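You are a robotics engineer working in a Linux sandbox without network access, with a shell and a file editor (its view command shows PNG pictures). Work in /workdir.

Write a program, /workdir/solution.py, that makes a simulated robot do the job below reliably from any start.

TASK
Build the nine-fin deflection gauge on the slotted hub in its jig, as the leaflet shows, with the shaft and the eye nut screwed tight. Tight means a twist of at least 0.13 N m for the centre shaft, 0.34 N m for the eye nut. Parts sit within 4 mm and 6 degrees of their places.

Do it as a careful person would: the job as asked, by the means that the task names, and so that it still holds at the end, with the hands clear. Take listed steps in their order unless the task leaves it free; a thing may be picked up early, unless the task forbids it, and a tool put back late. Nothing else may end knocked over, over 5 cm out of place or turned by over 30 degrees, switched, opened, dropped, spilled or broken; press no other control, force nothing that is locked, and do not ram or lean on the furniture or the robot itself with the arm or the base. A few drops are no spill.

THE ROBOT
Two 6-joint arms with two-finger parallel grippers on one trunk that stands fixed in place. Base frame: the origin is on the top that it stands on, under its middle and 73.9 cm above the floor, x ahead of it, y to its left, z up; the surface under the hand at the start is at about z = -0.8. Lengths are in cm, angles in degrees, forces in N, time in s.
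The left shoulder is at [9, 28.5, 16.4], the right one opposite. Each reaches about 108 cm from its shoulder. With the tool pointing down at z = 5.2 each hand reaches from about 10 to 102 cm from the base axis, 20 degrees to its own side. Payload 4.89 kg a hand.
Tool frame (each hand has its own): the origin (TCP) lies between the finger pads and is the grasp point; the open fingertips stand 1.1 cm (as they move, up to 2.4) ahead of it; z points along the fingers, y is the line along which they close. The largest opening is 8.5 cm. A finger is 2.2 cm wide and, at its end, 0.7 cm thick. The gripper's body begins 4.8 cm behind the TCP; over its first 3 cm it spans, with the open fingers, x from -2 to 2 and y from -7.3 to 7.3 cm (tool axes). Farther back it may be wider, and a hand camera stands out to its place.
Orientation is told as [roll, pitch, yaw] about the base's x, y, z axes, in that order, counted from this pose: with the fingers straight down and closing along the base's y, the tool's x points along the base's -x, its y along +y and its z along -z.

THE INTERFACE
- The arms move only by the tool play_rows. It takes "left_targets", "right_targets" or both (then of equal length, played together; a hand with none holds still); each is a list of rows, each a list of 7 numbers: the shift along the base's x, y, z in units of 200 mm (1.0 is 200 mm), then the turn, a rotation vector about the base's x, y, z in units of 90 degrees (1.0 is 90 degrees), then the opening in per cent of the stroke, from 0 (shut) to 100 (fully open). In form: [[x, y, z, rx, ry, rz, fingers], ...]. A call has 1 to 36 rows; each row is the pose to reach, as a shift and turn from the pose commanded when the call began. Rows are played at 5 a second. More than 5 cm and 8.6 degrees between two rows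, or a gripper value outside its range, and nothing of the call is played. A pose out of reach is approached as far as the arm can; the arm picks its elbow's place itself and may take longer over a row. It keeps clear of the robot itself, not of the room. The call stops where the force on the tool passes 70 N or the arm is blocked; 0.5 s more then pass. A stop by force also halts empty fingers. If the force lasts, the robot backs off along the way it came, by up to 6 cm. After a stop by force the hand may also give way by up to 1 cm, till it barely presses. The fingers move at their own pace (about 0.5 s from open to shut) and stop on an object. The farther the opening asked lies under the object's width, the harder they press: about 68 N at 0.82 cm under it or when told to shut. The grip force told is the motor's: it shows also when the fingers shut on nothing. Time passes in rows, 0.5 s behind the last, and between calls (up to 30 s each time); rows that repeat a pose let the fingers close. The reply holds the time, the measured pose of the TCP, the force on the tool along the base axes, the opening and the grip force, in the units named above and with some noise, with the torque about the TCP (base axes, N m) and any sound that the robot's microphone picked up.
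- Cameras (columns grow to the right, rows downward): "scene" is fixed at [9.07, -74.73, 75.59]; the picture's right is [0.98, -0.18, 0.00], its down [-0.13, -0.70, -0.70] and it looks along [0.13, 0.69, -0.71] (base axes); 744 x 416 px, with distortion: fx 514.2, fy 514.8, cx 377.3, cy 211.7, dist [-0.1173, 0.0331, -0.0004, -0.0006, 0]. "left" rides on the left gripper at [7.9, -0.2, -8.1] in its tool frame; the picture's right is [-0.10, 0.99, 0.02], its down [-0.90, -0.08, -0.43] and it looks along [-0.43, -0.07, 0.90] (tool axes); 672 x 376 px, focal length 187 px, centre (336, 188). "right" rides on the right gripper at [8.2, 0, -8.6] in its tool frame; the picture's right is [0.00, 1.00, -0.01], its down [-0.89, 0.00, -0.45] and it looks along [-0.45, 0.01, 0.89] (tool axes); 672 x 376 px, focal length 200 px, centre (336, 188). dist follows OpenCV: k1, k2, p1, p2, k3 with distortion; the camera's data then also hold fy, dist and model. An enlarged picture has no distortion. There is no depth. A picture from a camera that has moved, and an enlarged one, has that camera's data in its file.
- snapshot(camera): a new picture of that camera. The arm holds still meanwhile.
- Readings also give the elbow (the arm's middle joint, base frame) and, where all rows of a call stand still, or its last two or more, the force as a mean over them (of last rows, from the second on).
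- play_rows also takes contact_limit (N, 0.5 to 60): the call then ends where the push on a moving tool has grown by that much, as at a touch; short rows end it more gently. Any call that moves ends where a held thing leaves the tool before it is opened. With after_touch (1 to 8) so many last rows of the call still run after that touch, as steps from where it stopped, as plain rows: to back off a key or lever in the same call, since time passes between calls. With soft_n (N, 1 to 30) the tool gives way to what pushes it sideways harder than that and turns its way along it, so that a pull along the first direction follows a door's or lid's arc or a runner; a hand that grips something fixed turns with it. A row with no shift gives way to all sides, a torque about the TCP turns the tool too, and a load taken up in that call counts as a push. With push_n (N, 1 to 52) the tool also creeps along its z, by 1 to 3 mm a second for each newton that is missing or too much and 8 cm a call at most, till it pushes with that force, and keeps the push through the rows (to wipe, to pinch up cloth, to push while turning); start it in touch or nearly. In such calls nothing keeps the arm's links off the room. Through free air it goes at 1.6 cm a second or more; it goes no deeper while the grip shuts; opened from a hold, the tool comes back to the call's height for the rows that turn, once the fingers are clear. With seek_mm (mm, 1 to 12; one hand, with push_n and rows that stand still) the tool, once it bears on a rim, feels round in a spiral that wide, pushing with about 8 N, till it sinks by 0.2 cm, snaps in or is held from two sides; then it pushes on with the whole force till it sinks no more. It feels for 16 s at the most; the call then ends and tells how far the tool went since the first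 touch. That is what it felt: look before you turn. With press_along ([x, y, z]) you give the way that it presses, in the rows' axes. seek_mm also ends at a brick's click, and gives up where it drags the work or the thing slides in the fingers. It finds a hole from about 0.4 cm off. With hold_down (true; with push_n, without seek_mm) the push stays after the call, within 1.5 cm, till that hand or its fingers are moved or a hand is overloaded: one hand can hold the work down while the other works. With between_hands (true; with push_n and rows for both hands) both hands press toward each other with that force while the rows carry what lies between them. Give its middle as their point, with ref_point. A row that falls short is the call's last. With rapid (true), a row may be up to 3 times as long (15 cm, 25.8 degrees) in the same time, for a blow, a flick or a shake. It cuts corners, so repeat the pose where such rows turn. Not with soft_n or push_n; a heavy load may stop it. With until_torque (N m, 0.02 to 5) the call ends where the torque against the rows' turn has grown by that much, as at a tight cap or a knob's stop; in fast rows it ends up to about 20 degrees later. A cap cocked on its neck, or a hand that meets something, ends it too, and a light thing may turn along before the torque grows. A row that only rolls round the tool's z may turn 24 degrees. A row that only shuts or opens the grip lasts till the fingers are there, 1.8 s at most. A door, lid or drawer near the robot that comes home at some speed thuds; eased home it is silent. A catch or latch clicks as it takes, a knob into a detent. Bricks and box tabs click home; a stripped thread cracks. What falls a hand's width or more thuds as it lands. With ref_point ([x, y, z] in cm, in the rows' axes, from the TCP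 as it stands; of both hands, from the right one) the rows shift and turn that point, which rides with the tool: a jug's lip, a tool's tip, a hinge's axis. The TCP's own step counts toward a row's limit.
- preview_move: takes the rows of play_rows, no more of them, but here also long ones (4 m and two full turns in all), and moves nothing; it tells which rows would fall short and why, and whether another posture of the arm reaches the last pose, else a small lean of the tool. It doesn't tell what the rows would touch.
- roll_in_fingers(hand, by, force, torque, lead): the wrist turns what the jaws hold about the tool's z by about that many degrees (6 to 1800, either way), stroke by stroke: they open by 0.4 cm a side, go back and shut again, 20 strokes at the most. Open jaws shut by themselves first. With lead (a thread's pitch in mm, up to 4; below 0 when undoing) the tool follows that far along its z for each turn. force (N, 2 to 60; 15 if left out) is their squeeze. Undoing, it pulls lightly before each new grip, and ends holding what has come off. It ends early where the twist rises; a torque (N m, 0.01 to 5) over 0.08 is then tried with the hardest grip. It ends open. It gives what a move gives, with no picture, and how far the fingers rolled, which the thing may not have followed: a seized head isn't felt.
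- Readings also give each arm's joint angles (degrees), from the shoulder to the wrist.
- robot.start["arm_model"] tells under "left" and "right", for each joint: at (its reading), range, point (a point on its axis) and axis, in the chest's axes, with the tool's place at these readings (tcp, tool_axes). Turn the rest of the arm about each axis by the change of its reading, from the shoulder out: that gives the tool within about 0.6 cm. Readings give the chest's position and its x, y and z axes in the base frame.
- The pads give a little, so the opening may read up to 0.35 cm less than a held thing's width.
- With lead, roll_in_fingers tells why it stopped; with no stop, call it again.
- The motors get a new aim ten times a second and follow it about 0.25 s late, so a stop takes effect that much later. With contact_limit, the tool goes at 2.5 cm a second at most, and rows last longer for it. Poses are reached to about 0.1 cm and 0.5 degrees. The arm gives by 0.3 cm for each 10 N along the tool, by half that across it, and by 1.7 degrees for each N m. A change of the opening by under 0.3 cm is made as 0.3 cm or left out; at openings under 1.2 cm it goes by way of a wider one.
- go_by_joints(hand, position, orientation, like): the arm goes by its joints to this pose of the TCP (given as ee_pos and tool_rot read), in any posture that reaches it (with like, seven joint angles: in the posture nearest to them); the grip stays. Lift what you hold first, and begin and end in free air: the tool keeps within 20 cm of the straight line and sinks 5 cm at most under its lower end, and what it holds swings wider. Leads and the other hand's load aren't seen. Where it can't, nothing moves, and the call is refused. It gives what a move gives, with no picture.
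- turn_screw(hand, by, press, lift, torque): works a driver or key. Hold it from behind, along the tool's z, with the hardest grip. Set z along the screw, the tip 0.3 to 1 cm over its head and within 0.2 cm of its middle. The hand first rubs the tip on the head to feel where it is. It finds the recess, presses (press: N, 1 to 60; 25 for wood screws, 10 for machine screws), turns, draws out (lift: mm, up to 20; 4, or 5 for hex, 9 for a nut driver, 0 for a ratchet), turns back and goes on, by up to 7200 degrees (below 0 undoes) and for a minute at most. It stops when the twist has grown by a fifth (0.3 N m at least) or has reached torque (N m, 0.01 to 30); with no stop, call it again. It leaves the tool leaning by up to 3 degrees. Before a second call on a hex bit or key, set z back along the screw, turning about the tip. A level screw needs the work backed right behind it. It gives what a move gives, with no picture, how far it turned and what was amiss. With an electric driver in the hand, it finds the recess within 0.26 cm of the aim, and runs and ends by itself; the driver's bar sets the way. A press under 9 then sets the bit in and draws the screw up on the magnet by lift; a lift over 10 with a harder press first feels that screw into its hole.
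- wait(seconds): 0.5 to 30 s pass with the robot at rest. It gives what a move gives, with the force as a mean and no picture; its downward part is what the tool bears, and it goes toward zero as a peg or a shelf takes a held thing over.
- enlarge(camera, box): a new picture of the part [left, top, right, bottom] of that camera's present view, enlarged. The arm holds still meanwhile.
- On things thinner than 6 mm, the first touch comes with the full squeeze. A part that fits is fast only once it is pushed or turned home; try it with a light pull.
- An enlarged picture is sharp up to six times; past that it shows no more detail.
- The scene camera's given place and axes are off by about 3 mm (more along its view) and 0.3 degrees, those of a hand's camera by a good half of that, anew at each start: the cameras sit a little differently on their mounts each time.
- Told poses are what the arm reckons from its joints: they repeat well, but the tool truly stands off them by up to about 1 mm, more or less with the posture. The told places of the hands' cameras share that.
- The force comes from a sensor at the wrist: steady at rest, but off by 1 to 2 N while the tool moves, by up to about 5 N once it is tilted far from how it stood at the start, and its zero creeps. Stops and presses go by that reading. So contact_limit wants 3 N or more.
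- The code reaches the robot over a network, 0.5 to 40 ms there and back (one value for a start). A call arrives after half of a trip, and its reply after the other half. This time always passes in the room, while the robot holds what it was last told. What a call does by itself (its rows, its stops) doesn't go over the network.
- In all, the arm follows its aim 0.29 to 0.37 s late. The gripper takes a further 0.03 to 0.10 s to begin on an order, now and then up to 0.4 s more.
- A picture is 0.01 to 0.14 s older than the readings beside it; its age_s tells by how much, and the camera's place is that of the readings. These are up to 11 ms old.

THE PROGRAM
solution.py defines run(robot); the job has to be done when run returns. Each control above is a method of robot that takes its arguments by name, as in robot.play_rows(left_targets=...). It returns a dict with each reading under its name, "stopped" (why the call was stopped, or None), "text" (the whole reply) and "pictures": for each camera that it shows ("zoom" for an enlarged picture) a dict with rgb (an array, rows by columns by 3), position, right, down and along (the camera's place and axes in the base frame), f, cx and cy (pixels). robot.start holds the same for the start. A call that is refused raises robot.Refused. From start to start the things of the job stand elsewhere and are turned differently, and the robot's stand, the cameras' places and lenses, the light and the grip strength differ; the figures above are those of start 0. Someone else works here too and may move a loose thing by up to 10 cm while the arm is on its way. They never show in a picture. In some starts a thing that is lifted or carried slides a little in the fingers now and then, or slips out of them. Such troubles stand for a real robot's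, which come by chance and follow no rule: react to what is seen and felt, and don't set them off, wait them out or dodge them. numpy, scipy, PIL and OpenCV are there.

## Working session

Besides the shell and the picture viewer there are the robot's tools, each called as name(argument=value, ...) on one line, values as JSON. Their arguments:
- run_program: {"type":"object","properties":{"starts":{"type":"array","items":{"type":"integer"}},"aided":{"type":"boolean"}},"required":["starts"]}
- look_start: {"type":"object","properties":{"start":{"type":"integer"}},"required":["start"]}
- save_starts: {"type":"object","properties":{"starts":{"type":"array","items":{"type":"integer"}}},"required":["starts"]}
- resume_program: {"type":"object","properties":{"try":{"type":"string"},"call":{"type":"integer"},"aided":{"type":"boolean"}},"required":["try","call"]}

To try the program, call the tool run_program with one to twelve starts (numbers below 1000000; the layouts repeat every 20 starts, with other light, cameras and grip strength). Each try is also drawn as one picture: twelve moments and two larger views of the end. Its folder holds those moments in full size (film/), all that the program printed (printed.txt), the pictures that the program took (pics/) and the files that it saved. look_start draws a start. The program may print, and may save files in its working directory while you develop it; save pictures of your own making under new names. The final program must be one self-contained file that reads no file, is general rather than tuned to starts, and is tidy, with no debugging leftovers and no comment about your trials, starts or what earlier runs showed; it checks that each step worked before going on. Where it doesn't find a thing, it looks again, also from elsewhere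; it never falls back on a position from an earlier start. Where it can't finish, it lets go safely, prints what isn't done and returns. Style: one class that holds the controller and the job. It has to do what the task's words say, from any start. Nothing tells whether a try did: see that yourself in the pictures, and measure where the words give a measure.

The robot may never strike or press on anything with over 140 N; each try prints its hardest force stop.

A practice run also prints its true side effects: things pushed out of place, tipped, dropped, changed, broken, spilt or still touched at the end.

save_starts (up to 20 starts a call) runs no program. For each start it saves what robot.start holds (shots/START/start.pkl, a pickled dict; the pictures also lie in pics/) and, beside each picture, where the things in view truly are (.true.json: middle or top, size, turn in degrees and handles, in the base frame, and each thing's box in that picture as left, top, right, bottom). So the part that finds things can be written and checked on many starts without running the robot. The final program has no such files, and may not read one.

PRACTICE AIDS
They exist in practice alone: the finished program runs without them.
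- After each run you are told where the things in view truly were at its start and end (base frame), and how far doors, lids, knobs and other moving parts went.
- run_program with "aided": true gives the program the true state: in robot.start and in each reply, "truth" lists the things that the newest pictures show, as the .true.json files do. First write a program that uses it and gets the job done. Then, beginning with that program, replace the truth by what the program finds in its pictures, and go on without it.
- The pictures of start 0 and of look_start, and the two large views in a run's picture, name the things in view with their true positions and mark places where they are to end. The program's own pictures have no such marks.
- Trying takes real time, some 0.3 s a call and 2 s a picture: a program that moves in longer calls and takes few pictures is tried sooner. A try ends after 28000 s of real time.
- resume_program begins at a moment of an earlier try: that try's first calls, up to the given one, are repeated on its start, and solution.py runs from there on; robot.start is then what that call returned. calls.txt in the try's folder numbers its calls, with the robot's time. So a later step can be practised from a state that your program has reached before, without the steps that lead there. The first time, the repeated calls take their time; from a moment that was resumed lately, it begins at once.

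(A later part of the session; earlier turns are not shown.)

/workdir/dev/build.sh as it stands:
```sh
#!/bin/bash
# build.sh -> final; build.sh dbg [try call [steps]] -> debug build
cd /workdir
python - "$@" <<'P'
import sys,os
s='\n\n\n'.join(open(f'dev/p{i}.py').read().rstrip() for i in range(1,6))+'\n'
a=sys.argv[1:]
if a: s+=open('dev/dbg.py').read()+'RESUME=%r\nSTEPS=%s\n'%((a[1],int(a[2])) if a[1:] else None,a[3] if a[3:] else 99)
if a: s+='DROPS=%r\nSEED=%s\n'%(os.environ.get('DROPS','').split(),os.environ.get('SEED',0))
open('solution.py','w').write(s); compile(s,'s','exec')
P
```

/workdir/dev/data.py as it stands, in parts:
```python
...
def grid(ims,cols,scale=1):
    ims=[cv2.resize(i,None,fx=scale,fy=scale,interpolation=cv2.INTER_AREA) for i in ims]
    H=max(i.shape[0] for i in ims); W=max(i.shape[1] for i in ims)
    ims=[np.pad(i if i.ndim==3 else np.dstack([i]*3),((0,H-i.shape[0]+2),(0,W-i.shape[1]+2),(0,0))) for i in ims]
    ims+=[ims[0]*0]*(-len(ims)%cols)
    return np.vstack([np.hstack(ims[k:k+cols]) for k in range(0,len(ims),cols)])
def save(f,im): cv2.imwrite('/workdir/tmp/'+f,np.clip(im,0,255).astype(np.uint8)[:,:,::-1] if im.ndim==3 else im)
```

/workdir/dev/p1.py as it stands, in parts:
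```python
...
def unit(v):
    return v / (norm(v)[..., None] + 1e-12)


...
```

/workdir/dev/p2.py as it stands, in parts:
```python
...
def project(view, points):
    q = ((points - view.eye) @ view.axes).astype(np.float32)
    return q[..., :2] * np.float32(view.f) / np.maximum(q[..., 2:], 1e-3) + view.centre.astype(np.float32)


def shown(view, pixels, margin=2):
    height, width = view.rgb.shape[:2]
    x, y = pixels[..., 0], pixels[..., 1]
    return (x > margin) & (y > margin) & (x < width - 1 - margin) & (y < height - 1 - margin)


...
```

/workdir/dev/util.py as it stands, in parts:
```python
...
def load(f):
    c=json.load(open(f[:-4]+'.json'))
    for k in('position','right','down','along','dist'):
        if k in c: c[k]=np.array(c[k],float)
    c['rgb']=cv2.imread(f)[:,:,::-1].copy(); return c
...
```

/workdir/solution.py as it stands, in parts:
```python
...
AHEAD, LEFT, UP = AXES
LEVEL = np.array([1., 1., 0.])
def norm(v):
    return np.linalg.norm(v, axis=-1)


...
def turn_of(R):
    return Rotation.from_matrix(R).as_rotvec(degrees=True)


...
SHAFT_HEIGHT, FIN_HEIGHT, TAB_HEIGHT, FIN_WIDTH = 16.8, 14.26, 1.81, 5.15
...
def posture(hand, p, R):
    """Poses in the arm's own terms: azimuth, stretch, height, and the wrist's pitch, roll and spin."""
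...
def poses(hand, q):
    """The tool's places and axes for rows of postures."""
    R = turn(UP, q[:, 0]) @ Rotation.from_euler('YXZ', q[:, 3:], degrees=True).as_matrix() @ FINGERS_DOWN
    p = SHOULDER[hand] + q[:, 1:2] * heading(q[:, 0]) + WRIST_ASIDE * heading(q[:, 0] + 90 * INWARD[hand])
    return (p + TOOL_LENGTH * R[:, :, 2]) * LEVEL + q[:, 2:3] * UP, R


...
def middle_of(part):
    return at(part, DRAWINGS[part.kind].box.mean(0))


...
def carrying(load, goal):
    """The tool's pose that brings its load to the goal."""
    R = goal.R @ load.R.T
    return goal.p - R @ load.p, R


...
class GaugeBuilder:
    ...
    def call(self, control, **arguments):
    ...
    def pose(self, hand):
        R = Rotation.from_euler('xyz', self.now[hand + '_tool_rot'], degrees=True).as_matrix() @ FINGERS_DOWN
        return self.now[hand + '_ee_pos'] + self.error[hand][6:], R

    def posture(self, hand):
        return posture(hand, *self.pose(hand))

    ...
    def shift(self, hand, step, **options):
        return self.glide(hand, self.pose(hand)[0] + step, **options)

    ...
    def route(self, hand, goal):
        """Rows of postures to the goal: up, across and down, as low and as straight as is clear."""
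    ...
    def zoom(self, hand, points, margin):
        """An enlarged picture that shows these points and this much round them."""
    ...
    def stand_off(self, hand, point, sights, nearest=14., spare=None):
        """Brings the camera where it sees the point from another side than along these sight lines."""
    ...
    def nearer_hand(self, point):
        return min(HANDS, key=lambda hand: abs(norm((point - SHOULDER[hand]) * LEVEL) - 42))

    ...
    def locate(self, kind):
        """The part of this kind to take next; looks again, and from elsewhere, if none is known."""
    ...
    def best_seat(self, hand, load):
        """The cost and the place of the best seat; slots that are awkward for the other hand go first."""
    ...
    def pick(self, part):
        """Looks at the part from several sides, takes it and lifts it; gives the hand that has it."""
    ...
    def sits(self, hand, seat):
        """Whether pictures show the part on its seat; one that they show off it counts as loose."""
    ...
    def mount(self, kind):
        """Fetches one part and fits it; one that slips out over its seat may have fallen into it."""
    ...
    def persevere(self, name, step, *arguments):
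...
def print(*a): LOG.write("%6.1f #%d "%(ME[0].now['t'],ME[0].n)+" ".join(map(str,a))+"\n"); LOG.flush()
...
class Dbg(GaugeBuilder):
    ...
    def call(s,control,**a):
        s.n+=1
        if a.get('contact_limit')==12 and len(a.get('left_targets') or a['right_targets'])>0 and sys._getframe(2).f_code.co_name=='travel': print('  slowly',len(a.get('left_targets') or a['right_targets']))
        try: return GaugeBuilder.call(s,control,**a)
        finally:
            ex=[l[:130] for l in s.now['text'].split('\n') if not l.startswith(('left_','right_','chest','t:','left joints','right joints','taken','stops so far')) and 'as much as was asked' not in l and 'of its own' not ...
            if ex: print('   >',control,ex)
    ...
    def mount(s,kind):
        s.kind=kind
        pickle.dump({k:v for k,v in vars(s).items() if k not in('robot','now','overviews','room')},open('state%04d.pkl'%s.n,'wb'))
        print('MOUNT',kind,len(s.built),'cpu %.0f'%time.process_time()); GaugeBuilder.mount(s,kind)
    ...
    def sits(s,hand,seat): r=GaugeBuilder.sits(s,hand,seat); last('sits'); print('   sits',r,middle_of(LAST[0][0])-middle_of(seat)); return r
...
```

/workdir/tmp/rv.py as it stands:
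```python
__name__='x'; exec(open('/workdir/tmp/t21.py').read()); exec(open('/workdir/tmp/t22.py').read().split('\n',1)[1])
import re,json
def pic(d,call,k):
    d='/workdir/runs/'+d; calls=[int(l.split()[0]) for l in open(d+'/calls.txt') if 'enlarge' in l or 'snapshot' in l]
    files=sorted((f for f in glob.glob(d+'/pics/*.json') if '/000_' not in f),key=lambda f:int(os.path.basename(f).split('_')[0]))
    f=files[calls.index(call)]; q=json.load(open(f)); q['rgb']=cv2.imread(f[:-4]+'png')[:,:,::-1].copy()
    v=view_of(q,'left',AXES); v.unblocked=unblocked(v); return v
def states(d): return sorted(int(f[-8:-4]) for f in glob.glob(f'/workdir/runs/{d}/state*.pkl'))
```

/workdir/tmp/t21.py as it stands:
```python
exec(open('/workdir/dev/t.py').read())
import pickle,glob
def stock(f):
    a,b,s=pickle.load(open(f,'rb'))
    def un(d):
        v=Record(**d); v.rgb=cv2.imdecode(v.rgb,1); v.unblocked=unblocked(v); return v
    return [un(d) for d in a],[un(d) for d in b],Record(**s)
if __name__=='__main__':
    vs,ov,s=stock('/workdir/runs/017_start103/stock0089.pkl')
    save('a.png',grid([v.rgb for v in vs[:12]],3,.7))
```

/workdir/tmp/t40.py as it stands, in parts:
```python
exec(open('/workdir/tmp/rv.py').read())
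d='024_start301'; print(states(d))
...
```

View /workdir/tmp/a.png

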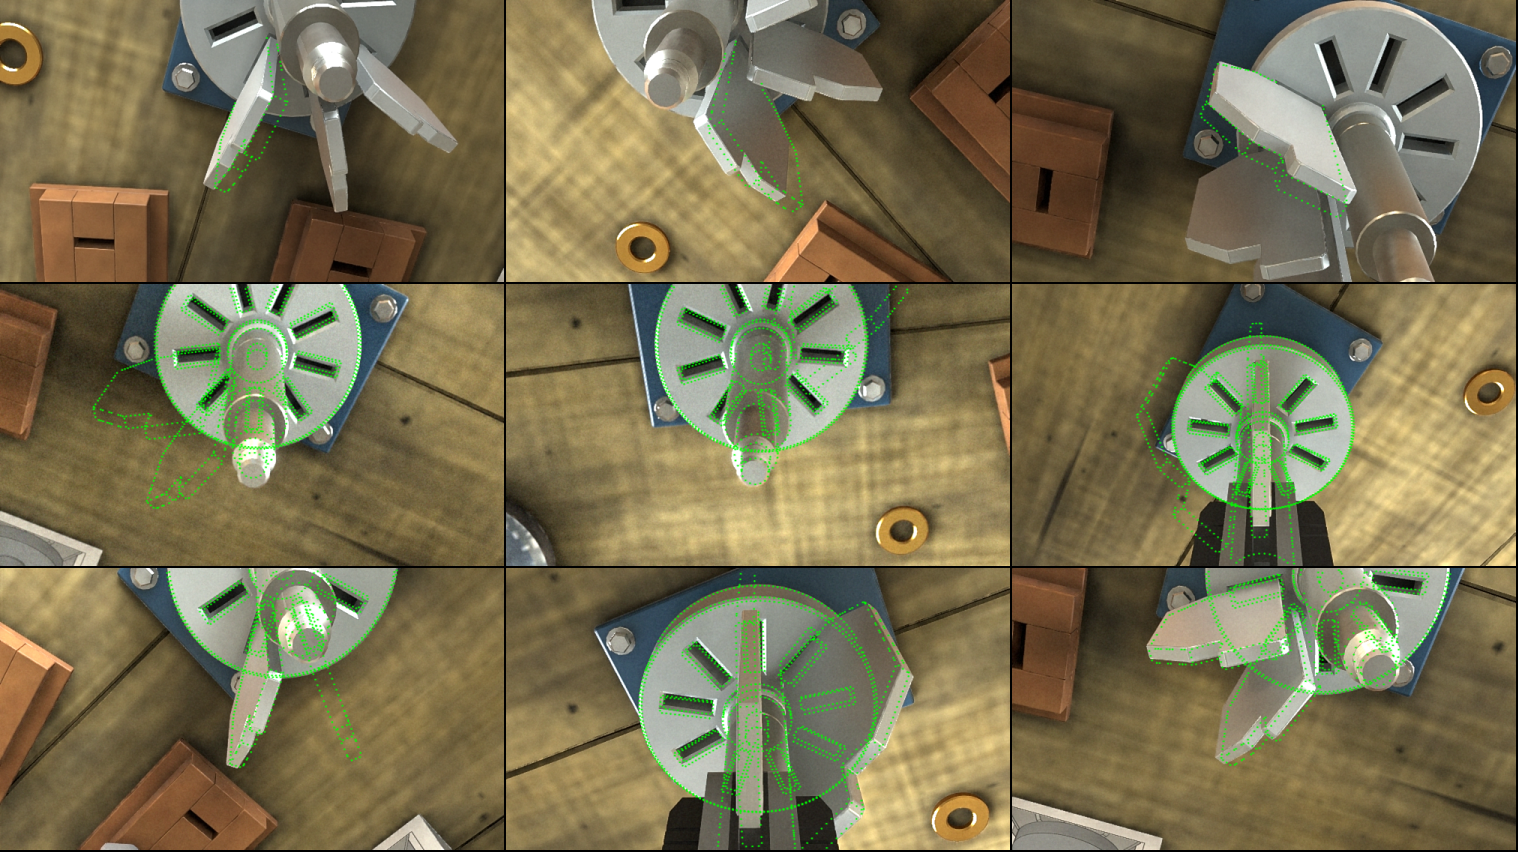

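```bash
cd /workdir
cat > dev/exp_drop.py <<'E'

def run(robot):
    s=ME[0]=Dbg(robot); s.kind='fin'
    try:
        s.persevere('first',s.prepare); s.persevere('shaft',s.mount,'shaft'); s.persevere('shaft',s.tighten_shaft); s.kind='fin'
        rng=np.random.default_rng(int(abs(s.bench)*1e6)); blocked=False
        for i in range(9):
            if not [p for p in s.loose if p.kind=='fin']: break
            if rng.random()<.4 and not blocked:
                s.mount('fin'); continue
            hand=s.pick(s.locate('fin')); seat=s.best_seat(hand,s.load[hand])[1]; p,R=carrying(s.load[hand],seat)
            q=s.route(hand,posture(hand,p+(TAB_HEIGHT*s.size[2]+3.5)*UP,R))[:36]; k=rng.integers(len(q)); P,Rs=poses(hand,q[:k+3])
            p0,R0=s.pose(hand); sw=turn_of(Rs@R0.T); n=np.r_[norm(sw)>150,True].argmax(); k=min(k,max(n-3,0))
            rows=np.c_[(P[:n]-p0)/20,sw[:n]/90,np.where(np.arange(n)>=k,14,0)]
            s.load[hand]=None; s.opening[hand]=1.2
            s.call('play_rows',**{hand+'_targets':rows.tolist()}); place=s.pose(hand)[0]; print('DROP row %d/%d'%(k,len(q)),place)
            s.shift(hand,7*UP,pace=1.5)
            point,views=place*LEVEL+(s.bench+4)*UP,[]; h=s.nearer_hand(point); T=[]
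            for _ in range(6):
                s.stand_off(h,point,[v.eye-point for v in views],32); views.append(s.zoom(h,point[None],19)); T+=[t for t in s.now['truth'] if t['name']=='gauge fin']
            T=list({tuple(np.round(t['centre'])):t for t in T}.values())
            def pack(v): d=dict(vars(v)); d['rgb']=cv2.imencode('.png',v.rgb)[1]; d.pop('unblocked'); return d
            pickle.dump(([pack(v) for v in views],[],dict({k:v for k,v in vars(s).items() if k not in('robot','now','overviews','room')},truth=T,place=place,seat=seat)),open('drop%04d.pkl'%s.n,'wb'))
            stray=[t for t in T if min(norm(middle_of(f)-t['centre']) for f in s.built+s.loose)>.6]
            print('   strays',[(t['centre'],t['tilt'],t['yaw']) for t in stray])
            blocked=any(t['centre'][2]>4 and norm((t['centre']-s.built[0].p)*LEVEL)<11 for t in stray)
            if any(t['centre'][2]>4.5 for t in stray) : break
    except Exception: print(traceback.format_exc())
    print('END cpu %.0f'%time.process_time())
E
dev/build.sh dbg && cat dev/exp_drop.py >> solution.py && python -c "
import cv2; print(cv2.__version__); print(cv2.createLineSegmentDetector())"; rm -rf runs/0{0,10,11,13,14,15,16}*_start*/film
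```

```text
4.12.0
< cv2.LineSegmentDetector 0x7fbdbf058c10>
```

run_program(starts=[141,142,144,145,147,148,150,152,154,156,158,159], aided=true)

```text
start 141: the program ran to its end; ended at 718 s after 334 calls; force stops 0; side effects: gm fin1 was dropped, not set down; gm fin3 was dropped, not set down; gm fin0 was dropped, not set down; gm fin7 was dropped, not set down; picture: runs/025_start141/film.png
truly, at the start (base frame, cm): gauge fin middle [32.1, -16.8, 7.4], turned -155.0 degrees; gauge fin middle [33.7, -20.3, 7.4], turned -155.0 degrees; gauge fin middle [35.3, -23.7, 7.4], turned -155.0 degrees; gauge fin middle [37.0, -27.2, 7.4], turned -155.0 degrees; gauge fin middle [38.6, -30.7, 7.4], turned -155.0 degrees; gauge fin middle [45.0, -11.2, 7.4], turned -164.0 degrees; gauge fin middle [46.1, -14.9, 7.4], turned -164.0 degrees; gauge fin middle [47.1, -18.6, 7.4], turned -164.0 degrees; gauge fin middle [48.1, -22.3, 7.4], turned -164.0 degrees; nose cap middle [20.5, 16.4, 1.8], turned 119.0 degrees; brass washer middle [25.4, -9.6, 0.1], turned -143.0 degrees; red collar middle [18.4, -24.5, 0.3], turned 39.0 degrees; centre shaft middle [51.0, 31.5, 8.9], turned 86.0 degrees; eye nut middle [32.7, -40.5, 0.8], turned -31.0 degrees; parts board middle [52.5, 24.8, 1.1], turned -67.0 degrees; leaflet middle [66.3, -18.4, 12.1], turned -78.0 degrees
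truly, at the end (base frame, cm): gauge fin middle [26.7, -17.2, 0.5], turned -14.0 degrees; gauge fin middle [41.2, -13.1, 0.6], turned -170.0 degrees; gauge fin middle [36.5, -4.3, 10.8], turned -87.0 degrees; gauge fin middle [40.4, -5.3, 1.2], turned -62.0 degrees; gauge fin middle [37.5, 4.0, 10.8], turned 72.0 degrees; gauge fin middle [39.2, -3.1, 10.8], turned -48.0 degrees; gauge fin middle [40.5, -0.6, 10.8], turned -7.0 degrees; gauge fin middle [37.5, -11.2, 2.3], turned -99.0 degrees; gauge fin middle [33.8, -3.4, 10.8], turned -127.0 degrees; nose cap middle [20.5, 16.4, 1.8], turned 119.0 degrees; brass washer middle [23.1, -7.2, 0.1], turned -134.0 degrees; red collar middle [18.4, -24.5, 0.3], turned 39.0 degrees; centre shaft middle [36.3, 0.0, 14.5], turned -112.0 degrees; eye nut middle [32.7, -40.5, 0.8], turned -31.0 degrees; slotted hub middle [36.3, 0.0, 4.4], turned -77.0 degrees; fin holder middle [47.9, -16.4, 1.1], turned -75.0 degrees

start 142: the program ran to its end; ended at 782 s after 338 calls; force stops 0; side effects: gm fin4 was dropped, not set down; gm fin1 was dropped, not set down; gm fin3 was dropped, not set down; gm fin8 was dropped, not set down; gm fin5 was dropped, not set down; picture: runs/025_start142/film.png
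truly, at the start (base frame, cm): gauge fin middle [38.4, 36.2, 7.2], turned -173.0 degrees; gauge fin middle [38.8, 32.1, 7.2], turned -173.0 degrees; gauge fin middle [39.3, 28.0, 7.2], turned -173.0 degrees; gauge fin middle [39.8, 23.9, 7.2], turned -173.0 degrees; gauge fin middle [40.3, 19.8, 7.2], turned -173.0 degrees; gauge fin middle [35.3, -8.1, 7.2], turned -132.0 degrees; gauge fin middle [38.4, -10.9, 7.2], turned -132.0 degrees; gauge fin middle [41.4, -13.6, 7.2], turned -132.0 degrees; gauge fin middle [44.4, -16.4, 7.2], turned -132.0 degrees; nose cap middle [13.8, 12.3, 1.2], turned 95.0 degrees; brass washer middle [6.6, -8.4, -0.5], turned -111.0 degrees; red collar middle [5.8, -18.2, -0.3], turned 170.0 degrees; centre shaft middle [25.7, -7.8, 8.8], turned -36.0 degrees; eye nut middle [32.3, -21.8, 0.2], turned -15.0 degrees; leaflet middle [66.0, -12.6, 13.5], turned -81.0 degrees; bar code scanner middle [56.1, 31.2, 8.2], turned -164.0 degrees
truly, at the end (base frame, cm): gauge fin middle [33.5, 12.1, 10.8], turned 30.0 degrees; gauge fin middle [37.3, 14.9, 0.1], turned -166.0 degrees; gauge fin middle [31.0, 14.0, 10.8], turned 70.0 degrees; gauge fin middle [23.7, 29.7, -0.5], turned 19.0 degrees; gauge fin middle [31.4, 24.1, -0.5], turned -33.0 degrees; gauge fin middle [32.3, -18.3, 0.8], turned 167.0 degrees; gauge fin middle [32.4, 6.3, 10.8], turned -50.0 degrees; gauge fin middle [34.0, 9.0, 10.8], turned -10.0 degrees; gauge fin middle [42.4, 10.2, 0.0], turned 131.0 degrees; nose cap middle [13.8, 12.3, 1.2], turned 95.0 degrees; brass washer middle [6.6, -8.4, -0.5], turned -111.0 degrees; red collar middle [5.8, -18.2, -0.3], turned 170.0 degrees; centre shaft middle [29.5, 9.8, 14.7], turned 98.0 degrees; eye nut middle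 [33.3, -22.3, 0.2], turned -34.0 degrees; slotted hub middle [29.6, 9.8, 4.0], turned -80.0 degrees; fin holder middle [41.0, -11.8, 0.5], turned -40.0 degrees

start 144: the program ran to its end; ended at 655 s after 300 calls; force stops 0; side effects: gm fin6 was dropped, not set down; gm fin2 was dropped, not set down; gm fin3 was dropped, not set down; gm fin1 was dropped, not set down; picture: runs/025_start144/film.png
truly, at the start (base frame, cm): gauge fin middle [52.6, 29.4, 8.2], turned 157.0 degrees; gauge fin middle [51.0, 25.5, 8.2], turned 157.0 degrees; gauge fin middle [49.3, 21.5, 8.2], turned 157.0 degrees; gauge fin middle [47.6, 17.6, 8.2], turned 157.0 degrees; gauge fin middle [46.0, 13.7, 8.2], turned 157.0 degrees; gauge fin middle [47.9, -21.3, 8.2], turned 178.0 degrees; gauge fin middle [47.7, -25.5, 8.2], turned 178.0 degrees; gauge fin middle [47.5, -29.8, 8.2], turned 178.0 degrees; gauge fin middle [47.4, -34.1, 8.2], turned 178.0 degrees; nose cap middle [15.8, 18.9, 2.0], turned 99.0 degrees; brass washer middle [54.5, -1.7, 0.1], turned 114.0 degrees; red collar middle [29.8, 11.7, 0.4], turned 91.0 degrees; centre shaft middle [26.6, -24.0, 9.9], turned -32.0 degrees; eye nut middle [39.1, -16.2, 0.9], turned -162.0 degrees; alcohol spray trigger middle [63.5, 9.1, 19.6], turned to -0.0 degrees (shut 0.0, open 20.0); alcohol spray middle [66.2, 10.9, 12.2], turned 35.0 degrees
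truly, at the end (base frame, cm): gauge fin middle [52.7, 29.4, 8.2], turned 157.0 degrees; gauge fin middle [50.9, 25.5, 8.2], turned 157.0 degrees; gauge fin middle [53.9, 13.8, 0.7], turned -23.0 degrees; gauge fin middle [63.1, 16.4, 0.1], turned -43.0 degrees; gauge fin middle [42.5, 1.1, 12.0], turned 51.0 degrees; gauge fin middle [43.6, -5.0, 12.0], turned -29.0 degrees; gauge fin middle [46.0, -13.7, 0.7], turned -16.0 degrees; gauge fin middle [41.2, -7.0, 12.0], turned -69.0 degrees; gauge fin middle [47.4, -34.1, 8.2], turned 177.0 degrees; nose cap middle [15.8, 18.9, 2.0], turned 99.0 degrees; brass washer middle [54.5, -1.7, 0.1], turned 114.0 degrees; red collar middle [29.8, 11.7, 0.4], turned 91.0 degrees; centre shaft middle [39.5, -2.6, 16.1], turned 65.0 degrees; eye nut middle [39.0, -16.2, 0.9], turned -162.0 degrees; alcohol spray trigger middle [63.5, 9.0, 19.6], turned to -0.0 degrees (shut 0.0, open 20.0); alcohol spray middle [66.2, 10.9, 12.2], turned 35.0 degrees
truly, parts that move: alcohol spray trigger turns from 0 (shut) to 20 (open) degrees: -0 at the start, -0 to -0 on the way, -0 at the end

start 145: the program ran to its end; ended at 388 s after 172 calls; force stops 0; side effects: none; picture: runs/025_start145/film.png
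truly, at the start (base frame, cm): gauge fin middle [37.5, -38.8, 7.2], turned -4.0 degrees; gauge fin middle [37.8, -35.0, 7.2], turned -4.0 degrees; gauge fin middle [38.0, -31.2, 7.2], turned -4.0 degrees; gauge fin middle [38.3, -27.4, 7.2], turned -4.0 degrees; gauge fin middle [38.6, -23.5, 7.2], turned -4.0 degrees; gauge fin middle [19.2, -33.2, 7.2], turned -153.0 degrees; gauge fin middle [21.0, -36.7, 7.2], turned -153.0 degrees; gauge fin middle [22.7, -40.1, 7.2], turned -153.0 degrees; gauge fin middle [24.4, -43.5, 7.2], turned -153.0 degrees; nose cap middle [18.9, 12.3, 1.7], turned 95.0 degrees; brass washer middle [4.0, -25.8, 0.0], turned 125.0 degrees; red collar middle [45.3, -39.5, 0.2], turned 48.0 degrees; centre shaft middle [47.9, 2.1, 8.8], turned -87.0 degrees; eye nut middle [13.8, -18.3, 0.7], turned -83.0 degrees; bar code scanner middle [55.8, 18.1, 8.2], turned -79.0 degrees; parts board middle [45.6, 7.6, 1.0], turned 112.0 degrees
truly, at the end (base frame, cm): gauge fin middle [37.5, -38.8, 7.2], turned -4.0 degrees; gauge fin middle [37.8, -35.0, 7.2], turned -4.0 degrees; gauge fin middle [38.0, -31.2, 7.2], turned -4.0 degrees; gauge fin middle [41.3, 4.7, 0.8], turned -16.0 degrees; gauge fin middle [30.7, -10.8, 10.7], turned -58.0 degrees; gauge fin middle [19.2, -33.2, 7.2], turned -153.0 degrees; gauge fin middle [21.0, -36.7, 7.2], turned -153.0 degrees; gauge fin middle [22.7, -40.1, 7.2], turned -153.0 degrees; gauge fin middle [24.4, -43.5, 7.2], turned -153.0 degrees; nose cap middle [18.9, 12.3, 1.7], turned 95.0 degrees; brass washer middle [4.0, -25.8, 0.0], turned 125.0 degrees; red collar middle [45.3, -39.5, 0.2], turned 48.0 degrees; centre shaft middle [28.5, -7.2, 14.3], turned -57.0 degrees; eye nut middle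 [13.8, -18.3, 0.7], turned -83.0 degrees; slotted hub middle [28.5, -7.2, 4.3], turned -88.0 degrees; parts board middle [45.7, 8.3, 1.0], turned 111.0 degrees
truly, parts that move: alcohol spray trigger turns from 0 (shut) to 20 (open) degrees: -0 at the start, -0 to -0 on the way, -0 at the end

start 147: the program ran to its end; ended at 591 s after 268 calls; force stops 0; side effects: gm fin6 was dropped, not set down; gm fin8 was dropped, not set down; gm fin3 was dropped, not set down; gm fin5 was dropped, not set down; gm fin4 was dropped, not set down; picture: runs/025_start147/film.png
truly, at the start (base frame, cm): gauge fin middle [41.1, 25.2, 8.4], turned -173.0 degrees; gauge fin middle [41.6, 21.1, 8.4], turned -173.0 degrees; gauge fin middle [42.2, 17.0, 8.4], turned -173.0 degrees; gauge fin middle [42.7, 12.8, 8.4], turned -173.0 degrees; gauge fin middle [43.3, 8.7, 8.4], turned -173.0 degrees; gauge fin middle [38.3, -13.7, 8.4], turned -165.0 degrees; gauge fin middle [39.4, -17.7, 8.4], turned -165.0 degrees; gauge fin middle [40.4, -21.7, 8.4], turned -165.0 degrees; gauge fin middle [41.5, -25.7, 8.4], turned -165.0 degrees; nose cap middle [16.2, 20.6, 1.7], turned -81.0 degrees; brass washer middle [18.4, -27.6, -0.3], turned -141.0 degrees; red collar middle [25.8, -41.3, -0.1], turned -11.0 degrees; centre shaft middle [26.2, -17.7, 10.3], turned -71.0 degrees; eye nut middle [32.5, -40.3, 0.4], turned 72.0 degrees; leaflet middle [63.9, -25.2, 12.8], turned -83.0 degrees; fin holder middle [41.2, -19.4, 0.9], turned -75.0 degrees
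truly, at the end (base frame, cm): gauge fin middle [41.0, 25.5, 8.4], turned -172.0 degrees; gauge fin middle [41.6, 21.4, 8.4], turned -172.0 degrees; gauge fin middle [42.1, 17.3, 8.4], turned -172.0 degrees; gauge fin middle [38.2, 6.4, 0.6], turned -161.0 degrees; gauge fin middle [37.0, 3.3, 0.3], turned -136.0 degrees; gauge fin middle [40.7, 1.3, -0.4], turned 20.0 degrees; gauge fin middle [35.0, -19.5, 0.8], turned 17.0 degrees; gauge fin middle [33.4, -7.8, 12.6], turned -46.0 degrees; gauge fin middle [30.5, -8.9, 12.6], turned -86.0 degrees; nose cap middle [16.2, 20.6, 1.7], turned -81.0 degrees; brass washer middle [18.4, -27.6, -0.3], turned -141.0 degrees; red collar middle [25.8, -41.3, -0.1], turned -11.0 degrees; centre shaft middle [30.3, -4.4, 17.0], turned 99.0 degrees; eye nut middle [32.5, -40.3, 0.4], turned 72.0 degrees; slotted hub middle [30.3, -4.4, 4.8], turned -76.0 degrees; fin holder middle [41.3, -19.3, 0.9], turned -75.0 degrees

start 148: the program ran to its end; ended at 569 s after 247 calls; force stops 0; side effects: gm fin6 was dropped, not set down; gm fin7 was dropped, not set down; gm fin5 was dropped, not set down; picture: runs/025_start148/film.png
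truly, at the start (base frame, cm): gauge fin middle [50.5, -21.0, 7.0], turned 19.0 degrees; gauge fin middle [49.3, -17.4, 7.0], turned 19.0 degrees; gauge fin middle [48.0, -13.7, 7.0], turned 19.0 degrees; gauge fin middle [46.8, -10.0, 7.0], turned 19.0 degrees; gauge fin middle [45.5, -6.4, 7.0], turned 19.0 degrees; gauge fin middle [22.7, -8.0, 7.0], turned -158.0 degrees; gauge fin middle [24.1, -11.6, 7.0], turned -158.0 degrees; gauge fin middle [25.6, -15.2, 7.0], turned -158.0 degrees; gauge fin middle [27.1, -18.7, 7.0], turned -158.0 degrees; nose cap middle [48.4, 21.1, 1.3], turned -161.0 degrees; brass washer middle [34.8, -1.2, -0.5], turned 164.0 degrees; red collar middle [42.2, -23.2, -0.3], turned 176.0 degrees; centre shaft middle [21.3, 20.6, 8.7], turned -93.0 degrees; eye nut middle [43.1, 3.2, 0.2], turned 56.0 degrees; alcohol spray trigger middle [44.1, 42.8, 15.8], turned to -0.0 degrees (shut 0.0, open 20.0); leaflet middle [65.8, -13.2, 12.3], turned -75.0 degrees
truly, at the end (base frame, cm): gauge fin middle [50.6, -21.1, 7.0], turned 19.0 degrees; gauge fin middle [49.3, -17.4, 7.0], turned 19.0 degrees; gauge fin middle [48.0, -13.7, 7.0], turned 19.0 degrees; gauge fin middle [30.7, 13.2, 10.6], turned 116.0 degrees; gauge fin middle [28.6, 11.1, 10.6], turned 156.0 degrees; gauge fin middle [43.6, -0.4, 0.2], turned -102.0 degrees; gauge fin middle [44.6, 3.0, 1.4], turned 103.0 degrees; gauge fin middle [35.6, 6.3, 10.6], turned -44.0 degrees; gauge fin middle [27.1, -18.7, 7.0], turned -158.0 degrees; nose cap middle [48.4, 21.1, 1.3], turned -161.0 degrees; brass washer middle [34.8, -1.2, -0.5], turned 164.0 degrees; red collar middle [42.2, -23.2, -0.3], turned 176.0 degrees; centre shaft middle [32.6, 9.3, 14.4], turned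 148.0 degrees; eye nut middle [43.0, 3.2, 0.2], turned 55.0 degrees; slotted hub middle [32.6, 9.3, 4.0], turned -74.0 degrees; fin holder middle [26.1, -12.9, 0.6], turned -68.0 degrees
truly, parts that move: alcohol spray trigger turns from 0 (shut) to 20 (open) degrees: -0 at the start, -0 to -0 on the way, -0 at the end

start 150: the program ran to its end; ended at 758 s after 338 calls; force stops 0; side effects: gm fin0 was dropped, not set down; gm fin2 was dropped, not set down; gm fin6 was dropped, not set down; gm fin4 was dropped, not set down; gm fin5 was dropped, not set down; gm fin3 was dropped, not set down; picture: runs/025_start150/film.png
truly, at the start (base frame, cm): gauge fin middle [45.3, 32.7, 6.9], turned 168.0 degrees; gauge fin middle [44.4, 28.6, 6.9], turned 168.0 degrees; gauge fin middle [43.6, 24.5, 6.9], turned 168.0 degrees; gauge fin middle [42.7, 20.4, 6.9], turned 168.0 degrees; gauge fin middle [41.8, 16.3, 6.9], turned 168.0 degrees; gauge fin middle [47.0, -14.2, 6.9], turned -175.0 degrees; gauge fin middle [47.4, -18.4, 6.9], turned -175.0 degrees; gauge fin middle [47.7, -22.6, 6.9], turned -175.0 degrees; gauge fin middle [48.1, -26.7, 6.9], turned -175.0 degrees; nose cap middle [20.2, 16.0, 1.1], turned -53.0 degrees; brass washer middle [53.1, -2.5, -0.7], turned 158.0 degrees; red collar middle [58.6, -8.5, -0.5], turned -170.0 degrees; centre shaft middle [27.6, -27.1, 8.5], turned -5.0 degrees; eye nut middle [25.9, -15.2, 0.1], turned -32.0 degrees; fin holder middle [49.0, -20.3, 0.4], turned -85.0 degrees; slotted hub middle [40.5, -3.2, 3.8], turned -78.0 degrees
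truly, at the end (base frame, cm): gauge fin middle [42.0, 1.1, 10.5], turned 71.0 degrees; gauge fin middle [44.5, -0.8, 10.5], turned 31.0 degrees; gauge fin middle [53.0, 16.9, -0.1], turned 151.0 degrees; gauge fin middle [33.8, 16.8, 0.6], turned 101.0 degrees; gauge fin middle [52.8, 13.4, -0.6], turned 153.0 degrees; gauge fin middle [37.5, -15.7, -0.4], turned -51.0 degrees; gauge fin middle [47.6, -12.6, 2.0], turned -159.0 degrees; gauge fin middle [43.6, -6.7, 10.5], turned -49.0 degrees; gauge fin middle [45.2, -3.9, 10.5], turned -9.0 degrees; nose cap middle [20.2, 16.0, 1.1], turned -53.0 degrees; brass washer middle [53.1, -2.5, -0.7], turned 158.0 degrees; red collar middle [58.6, -8.5, -0.5], turned -170.0 degrees; centre shaft middle [40.6, -3.2, 14.3], turned 156.0 degrees; eye nut middle [25.9, -15.2, 0.1], turned -32.0 degrees; slotted hub middle [40.6, -3.2, 3.8], turned -79.0 degrees; fin holder middle [49.0, -20.3, 0.4], turned -85.0 degrees

start 152: the program ran to its end; ended at 391 s after 175 calls; force stops 0; side effects: gm fin3 was dropped, not set down; picture: runs/025_start152/film.png
truly, at the start (base frame, cm): gauge fin middle [28.9, 24.4, 6.8], turned 179.0 degrees; gauge fin middle [28.8, 20.6, 6.8], turned 179.0 degrees; gauge fin middle [28.8, 16.8, 6.8], turned 179.0 degrees; gauge fin middle [28.7, 13.0, 6.8], turned 179.0 degrees; gauge fin middle [28.6, 9.1, 6.8], turned 179.0 degrees; gauge fin middle [39.9, -24.1, 6.8], turned 174.0 degrees; gauge fin middle [39.5, -27.9, 6.8], turned 174.0 degrees; gauge fin middle [39.0, -31.7, 6.8], turned 174.0 degrees; gauge fin middle [38.6, -35.5, 6.8], turned 174.0 degrees; brass washer middle [31.1, -18.4, -0.2], turned 175.0 degrees; red collar middle [39.6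, -2.4, 0.0], turned -92.0 degrees; centre shaft middle [16.2, -14.2, 8.3], turned -78.0 degrees; eye nut middle [1.3, -24.5, 0.9], turned -147.0 degrees; leaflet middle [57.1, -34.0, 12.4], turned -94.0 degrees; fin holder middle [40.5, -30.0, 0.8], turned -96.0 degrees; fin holder middle [30.1, 16.8, 0.8], turned -91.0 degrees
truly, at the end (base frame, cm): gauge fin middle [28.9, 24.6, 6.8], turned 179.0 degrees; gauge fin middle [28.8, 20.7, 6.8], turned 179.0 degrees; gauge fin middle [28.8, 16.9, 6.8], turned 179.0 degrees; gauge fin middle [28.6, 13.6, 6.8], turned 179.0 degrees; gauge fin middle [24.0, 6.2, 0.3], turned 43.0 degrees; gauge fin middle [39.9, -24.1, 6.8], turned 174.0 degrees; gauge fin middle [39.5, -27.9, 6.8], turned 174.0 degrees; gauge fin middle [39.0, -31.7, 6.8], turned 174.0 degrees; gauge fin middle [38.6, -35.5, 6.8], turned 174.0 degrees; nose cap middle [12.9, 7.7, 1.4], turned 167.0 degrees; brass washer middle [31.1, -18.4, -0.2], turned 175.0 degrees; red collar middle [39.6, -2.4, 0.0], turned -92.0 degrees; centre shaft middle [29.8, -6.3, 13.6], turned 26.0 degrees; eye nut middle [1.3, -24.5, 0.9], turned -147.0 degrees; fin holder middle [30.1, 16.9, 0.8], turned -91.0 degrees; slotted hub middle [29.9, -6.3, 3.9], turned -92.0 degrees

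start 154: the program ran to its end; ended at 657 s after 297 calls; force stops 0; side effects: gm fin7 was dropped, not set down; gm fin1 was dropped, not set down; gm fin2 was dropped, not set down; gm fin3 was dropped, not set down; gm fin6 was dropped, not set down; picture: runs/025_start154/film.png
truly, at the start (base frame, cm): gauge fin middle [51.5, 32.1, 7.0], turned 155.0 degrees; gauge fin middle [49.9, 28.6, 7.0], turned 155.0 degrees; gauge fin middle [48.3, 25.2, 7.0], turned 155.0 degrees; gauge fin middle [46.7, 21.7, 7.0], turned 155.0 degrees; gauge fin middle [45.1, 18.3, 7.0], turned 155.0 degrees; gauge fin middle [45.4, -5.4, 7.0], turned -178.0 degrees; gauge fin middle [45.5, -9.2, 7.0], turned -178.0 degrees; gauge fin middle [45.6, -13.0, 7.0], turned -178.0 degrees; gauge fin middle [45.7, -16.8, 7.0], turned -178.0 degrees; nose cap middle [17.3, 21.1, 1.5], turned -133.0 degrees; brass washer middle [25.5, -17.1, -0.2], turned 104.0 degrees; red collar middle [45.3, 2.9, 0.0], turned 148.0 degrees; centre shaft middle [25.5, -5.9, 8.6], turned -16.0 degrees; eye nut middle [20.7, -25.6, 1.1], turned 22.0 degrees; leaflet middle [66.1, -8.3, 11.9], turned -83.0 degrees; fin holder middle [46.8, -11.0, 0.8], turned -88.0 degrees
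truly, at the end (base frame, cm): gauge fin middle [51.5, 32.1, 7.0], turned 155.0 degrees; gauge fin middle [49.8, 28.7, 7.0], turned 155.0 degrees; gauge fin middle [47.8, 9.1, 0.3], turned 116.0 degrees; gauge fin middle [49.5, 9.5, -0.2], turned 115.0 degrees; gauge fin middle [37.9, 10.1, 10.5], turned 29.0 degrees; gauge fin middle [35.7, 12.0, 10.5], turned 69.0 degrees; gauge fin middle [34.3, -8.6, -0.2], turned -27.0 degrees; gauge fin middle [39.0, -13.4, 1.8], turned 2.0 degrees; gauge fin middle [45.7, -16.8, 7.0], turned -178.0 degrees; nose cap middle [17.3, 21.1, 1.5], turned -133.0 degrees; brass washer middle [25.5, -17.1, -0.2], turned 104.0 degrees; red collar middle [45.3, 2.9, 0.0], turned 148.0 degrees; centre shaft middle [34.2, 8.1, 14.2], turned 42.0 degrees; eye nut middle [20.7, -25.6, 1.1], turned 22.0 degrees; fin holder middle [49.4, 24.6, 0.8], turned -115.0 degrees; slotted hub middle [34.2, 8.1, 4.1], turned -82.0 degrees

start 156: the program ran to its end; ended at 391 s after 152 calls; force stops 0; side effects: gm fin4 was dropped, not set down; picture: runs/025_start156/film.png
truly, at the start (base frame, cm): gauge fin middle [36.9, 25.1, 7.8], turned -172.0 degrees; gauge fin middle [37.5, 21.0, 7.8], turned -172.0 degrees; gauge fin middle [38.1, 16.9, 7.8], turned -172.0 degrees; gauge fin middle [38.7, 12.8, 7.8], turned -172.0 degrees; gauge fin middle [39.3, 8.6, 7.8], turned -172.0 degrees; gauge fin middle [21.2, -33.4, 7.8], turned 15.0 degrees; gauge fin middle [20.1, -29.4, 7.8], turned 15.0 degrees; gauge fin middle [19.1, -25.3, 7.8], turned 15.0 degrees; gauge fin middle [18.0, -21.3, 7.8], turned 15.0 degrees; nose cap middle [16.9, 1.9, 1.7], turned -137.0 degrees; brass washer middle [50.5, -0.5, -0.2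], turned -32.0 degrees; red collar middle [50.8, -39.8, 0.0], turned 78.0 degrees; centre shaft middle [37.6, -37.0, 9.6], turned -18.0 degrees; eye nut middle [13.2, -11.6, 0.5], turned 161.0 degrees; leaflet middle [65.9, -34.8, 13.1], turned -94.0 degrees; fin holder middle [39.5, 17.1, 0.9], turned -82.0 degrees
truly, at the end (base frame, cm): gauge fin middle [36.9, 25.1, 7.8], turned -172.0 degrees; gauge fin middle [37.5, 21.0, 7.8], turned -172.0 degrees; gauge fin middle [38.1, 16.9, 7.8], turned -172.0 degrees; gauge fin middle [38.7, 12.8, 7.8], turned -172.0 degrees; gauge fin middle [37.8, -0.5, 11.7], turned 53.0 degrees; gauge fin middle [21.2, -33.4, 7.8], turned 15.0 degrees; gauge fin middle [20.1, -29.4, 7.8], turned 15.0 degrees; gauge fin middle [19.1, -25.3, 7.8], turned 15.0 degrees; gauge fin middle [18.0, -21.3, 7.8], turned 15.0 degrees; nose cap middle [16.9, 1.9, 1.7], turned -137.0 degrees; brass washer middle [50.5, -0.5, -0.2], turned -32.0 degrees; red collar middle [50.8, -39.8, 0.0], turned 78.0 degrees; centre shaft middle [35.2, -4.2, 15.7], turned 152.0 degrees; eye nut middle [13.2, -11.6, 0.5], turned 161.0 degrees; slotted hub middle [35.2, -4.2, 4.5], turned -95.0 degrees; fin holder middle [39.5, 17.1, 0.9], turned -82.0 degrees

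start 158: the program ran to its end; ended at 308 s after 139 calls; force stops 0; side effects: none; picture: runs/025_start158/film.png
truly, at the start (base frame, cm): gauge fin middle [51.5, 31.7, 6.3], turned 160.0 degrees; gauge fin middle [50.1, 28.1, 6.3], turned 160.0 degrees; gauge fin middle [48.8, 24.4, 6.3], turned 160.0 degrees; gauge fin middle [47.4, 20.8, 6.3], turned 160.0 degrees; gauge fin middle [46.1, 17.1, 6.3], turned 160.0 degrees; gauge fin middle [30.3, -29.7, 6.3], turned 0.0 degrees; gauge fin middle [30.3, -25.8, 6.3], turned 0.0 degrees; gauge fin middle [30.3, -21.9, 6.3], turned 0.0 degrees; gauge fin middle [30.3, -18.0, 6.3], turned 0.0 degrees; nose cap middle [55.9, 5.6, 1.3], turned 159.0 degrees; brass washer middle [25.4, 2.0, -0.3], turned -97.0 degrees; red collar middle [43.9, -40.6, -0.1], turned -80.0 degrees; centre shaft middle [47.5, -30.5, 7.8], turned 4.0 degrees; eye nut middle [50.0, -7.2, 0.4], turned -38.0 degrees; leaflet middle [66.1, -27.4, 11.5], turned -91.0 degrees; fin holder middle [50.0, 24.0, 0.6], turned -110.0 degrees
truly, at the end (base frame, cm): gauge fin middle [51.5, 31.8, 6.3], turned 160.0 degrees; gauge fin middle [50.1, 28.1, 6.3], turned 160.0 degrees; gauge fin middle [48.8, 24.5, 6.3], turned 160.0 degrees; gauge fin middle [47.5, 20.8, 6.3], turned 160.0 degrees; gauge fin middle [46.2, 17.1, 6.3], turned 159.0 degrees; gauge fin middle [30.3, -29.7, 6.3], turned 0.0 degrees; gauge fin middle [30.3, -25.8, 6.3], turned 0.0 degrees; gauge fin middle [30.3, -21.9, 6.3], turned 0.0 degrees; gauge fin middle [30.3, -18.0, 6.3], turned 0.0 degrees; nose cap middle [55.9, 5.6, 1.3], turned 159.0 degrees; brass washer middle [25.4, 2.0, -0.3], turned -97.0 degrees; red collar middle [43.9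, -40.6, -0.1], turned -80.0 degrees; centre shaft middle [37.7, 1.6, 12.9], turned -157.0 degrees; eye nut middle [50.0, -7.2, 0.4], turned -38.0 degrees; fin holder middle [50.0, 24.0, 0.6], turned -110.0 degrees; slotted hub middle [37.7, 1.6, 3.6], turned -88.0 degrees
truly, parts that move: alcohol spray trigger turns from 0 (shut) to 20 (open) degrees: -0 at the start, -0 to -0 on the way, -0 at the end

start 159: the program ran to its end; ended at 499 s after 221 calls; force stops 0; side effects: gm fin4 was dropped, not set down; gm fin5 was dropped, not set down; gm fin6 was dropped, not set down; picture: runs/025_start159/film.png
truly, at the start (base frame, cm): gauge fin middle [42.3, 34.0, 6.7], turned -165.0 degrees; gauge fin middle [43.3, 30.0, 6.7], turned -165.0 degrees; gauge fin middle [44.3, 26.0, 6.7], turned -165.0 degrees; gauge fin middle [45.4, 22.0, 6.7], turned -165.0 degrees; gauge fin middle [46.4, 18.0, 6.7], turned -165.0 degrees; gauge fin middle [48.3, -16.2, 6.7], turned -163.0 degrees; gauge fin middle [49.5, -20.2, 6.7], turned -163.0 degrees; gauge fin middle [50.7, -24.2, 6.7], turned -163.0 degrees; gauge fin middle [51.9, -28.2, 6.7], turned -163.0 degrees; nose cap middle [20.5, 2.1, 1.0], turned -44.0 degrees; brass washer middle [40.2, -15.0, -0.7], turned 24.0 degrees; red collar middle [52.2, -37.4, -0.5], turned -35.0 degrees; centre shaft middle [32.6, -19.5, 8.2], turned 146.0 degrees; eye nut middle [48.2, -7.9, 0.1], turned -34.0 degrees; fin holder middle [45.7, 26.4, 0.4], turned -75.0 degrees; leaflet middle [69.8, -25.4, 11.6], turned -77.0 degrees
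truly, at the end (base frame, cm): gauge fin middle [42.3, 34.0, 6.7], turned -165.0 degrees; gauge fin middle [43.3, 30.0, 6.7], turned -165.0 degrees; gauge fin middle [44.3, 26.0, 6.7], turned -165.0 degrees; gauge fin middle [41.2, 2.8, 10.1], turned 29.0 degrees; gauge fin middle [35.2, 24.2, -0.6], turned -135.0 degrees; gauge fin middle [46.2, -10.8, 0.0], turned -104.0 degrees; gauge fin middle [48.6, -21.0, 6.8], turned -164.0 degrees; gauge fin middle [50.8, -24.7, 6.7], turned -164.0 degrees; gauge fin middle [52.0, -28.6, 6.7], turned -164.0 degrees; nose cap middle [20.5, 2.1, 1.0], turned -44.0 degrees; brass washer middle [40.2, -15.0, -0.7], turned 24.0 degrees; red collar middle [52.2, -37.4, -0.5], turned -35.0 degrees; centre shaft middle [37.2, 0.7, 13.9], turned -155.0 degrees; eye nut middle [48.5, -7.8, 0.1], turned -35.0 degrees; leaflet middle [69.8, -25.4, 11.6], turned -77.0 degrees; fin holder middle [51.7, -22.3, 0.4], turned -74.0 degrees
```

```bash
cd /workdir; grep -h -B1 -A3 'Error' runs/025*/log.txt | cut -c1-150 | grep -v '^  *\^\|File\|END\|^$' | head -20; cat > tmp/drops.py <<'E'
__name__='x'; exec(open('/workdir/tmp/rv.py').read())
def drops():
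    out=[]
    for d in sorted(glob.glob('/workdir/runs/025_start*')):
        old=[]
        for f in sorted(glob.glob(d+'/drop*.pkl')):
            s=Record(**pickle.load(open(f,'rb'))[2])
            stray=[t for t in s.truth if min(norm(middle_of(p)-t['centre']) for p in s.built+s.loose)>.6 and not (t['tilt']<2 and 6<t['centre'][2]<9)]
            new=[t for t in stray if all(norm(np.subtract(t['centre'],o['centre']))>1 for o in old)]; old+=stray
            out.append((f,new,stray))
    return out
E
cat > tmp/t41.py <<'E'
exec(open('/workdir/tmp/drops.py').read())
ims=[]
for i,(f,new,stray) in enumerate(drops()):
    vs,_,s=stock(f); print(i,f[23:],[(t['centre'],t['tilt']) for t in new],'from drop %s'%[round(float(norm((t['centre']-s.place)*LEVEL))) for t in new])
    c=np.array(new[0]['centre']) if new else s.place*LEVEL
    v=min(vs,key=lambda v:norm((v.eye-c)*LEVEL-8*unit((c-s.built[0].p)*LEVEL))+99*(not shown(v,project(v,c),60))); u=project(v,c)
    im=cv2.getRectSubPix(v.rgb,(230,230),tuple(map(float,u))); im=np.clip(im*min(2.2,220/np.percentile(im,98)),0,255).astype(np.uint8); cv2.putText(im,str(i),(3,15),0,.5,(255,255,0)); ims.append(im)
print(new); save('a.png',grid(ims,8))
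E
OMP_NUM_THREADS=1 python tmp/t41.py
```

```text
    raise RuntimeError('it slipped out of the fingers')
RuntimeError: it slipped out of the fingers
0 141/drop0170.pkl [([26.7, -17.2, 0.6], 90)] from drop [12]
1 141/drop0217.pkl [([41.2, -13.1, 0.6], 91)] from drop [10]
2 141/drop0241.pkl [([37.5, -11.4, 2.3], 102)] from drop [4]
3 141/drop0303.pkl [([40.4, -5.3, 1.2], 90)] from drop [10]
4 142/drop0153.pkl [([33.8, 23.7, 1.7], 90)] from drop [10]
5 142/drop0179.pkl [([32.3, -17.4, 0.7], 89)] from drop [23]
6 142/drop0204.pkl [([23.7, 29.7, -0.5], 90), ([31.6, 23.9, -0.5], 90)] from drop [17, 8]
7 142/drop0271.pkl [([37.3, 14.9, 0.0], 85)] from drop [4]
8 142/drop0338.pkl [([42.4, 10.2, 0.0], 88)] from drop [14]
9 144/drop0197.pkl [([62.7, 16.6, 0.1], 90)] from drop [26]
10 144/drop0221.pkl [([46.0, -13.7, 0.7], 86)] from drop [2]
11 144/drop0246.pkl [([53.9, 13.8, 0.7], 90)] from drop [15]
12 144/drop0300.pkl [] from drop []
13 145/drop0172.pkl [([41.3, 4.7, 0.8], 95)] from drop [18]
14 147/drop0151.pkl [([40.2, 1.3, -0.4], 90)] from drop [12]
15 147/drop0174.pkl [([35.0, -19.5, 0.8], 90)] from drop [12]
16 147/drop0198.pkl [([37.5, 4.1, 0.2], 90)] from drop [6]
17 147/drop0242.pkl [([38.2, 6.4, 0.6], 94)] from drop [8]
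18 147/drop0268.pkl [([30.5, -8.9, 12.6], 0)] from drop [0]
19 148/drop0152.pkl [([43.7, 1.1, 0.8], 102)] from drop [10]
20 148/drop0200.pkl [([43.6, -0.4, 0.2], 96), ([44.6, 3.0, 1.4], 96)] from drop [11, 10]
21 148/drop0247.pkl [([35.6, 6.3, 10.6], 0)] from drop [0]
22 150/drop0153.pkl [([37.5, -15.7, -0.4], 92)] from drop [10]
23 150/drop0176.pkl [([47.6, -12.6, 2.0], 90)] from drop [7]
24 150/drop0202.pkl [([52.7, 13.5, -0.6], 90)] from drop [15]
25 150/drop0249.pkl [([33.8, 16.8, 0.6], 101)] from drop [10]
26 150/drop0294.pkl [([53.0, 16.9, -0.1], 90)] from drop [14]
27 150/drop0338.pkl [([42.0, 1.1, 10.5], 0)] from drop [0]
28 152/drop0150.pkl [([24.0, 6.2, 0.3], 93)] from drop [10]
29 152/drop0175.pkl [([28.6, 13.6, 6.8], 5)] from drop [0]
30 154/drop0192.pkl [([49.5, 9.7, -0.2], 90)] from drop [10]
31 154/drop0219.pkl [([34.3, -8.6, -0.2], 90)] from drop [11]
32 154/drop0246.pkl [([47.8, 9.1, 0.3], 90)] from drop [7]
33 154/drop0272.pkl [([39.0, -13.4, 1.8], 90)] from drop [7]
34 154/drop0297.pkl [] from drop []
35 156/drop0152.pkl [([37.8, -0.5, 11.7], 0)] from drop [0]
36 159/drop0150.pkl [([46.2, -10.9, 0.0], 88)] from drop [10]
37 159/drop0175.pkl [([35.2, 24.2, -0.6], 90)] from drop [16]
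38 159/drop0221.pkl [([48.6, -21.0, 6.8], 12)] from drop [1]
[{'name': 'gauge fin', 'centre': [48.6, -21.0, 6.8], 'size': [5.0, 0.5, 13.6], 'yaw': -164.0, 'tilt': 12, 'foot_top_z': [-0.4, 13.9]}]
```

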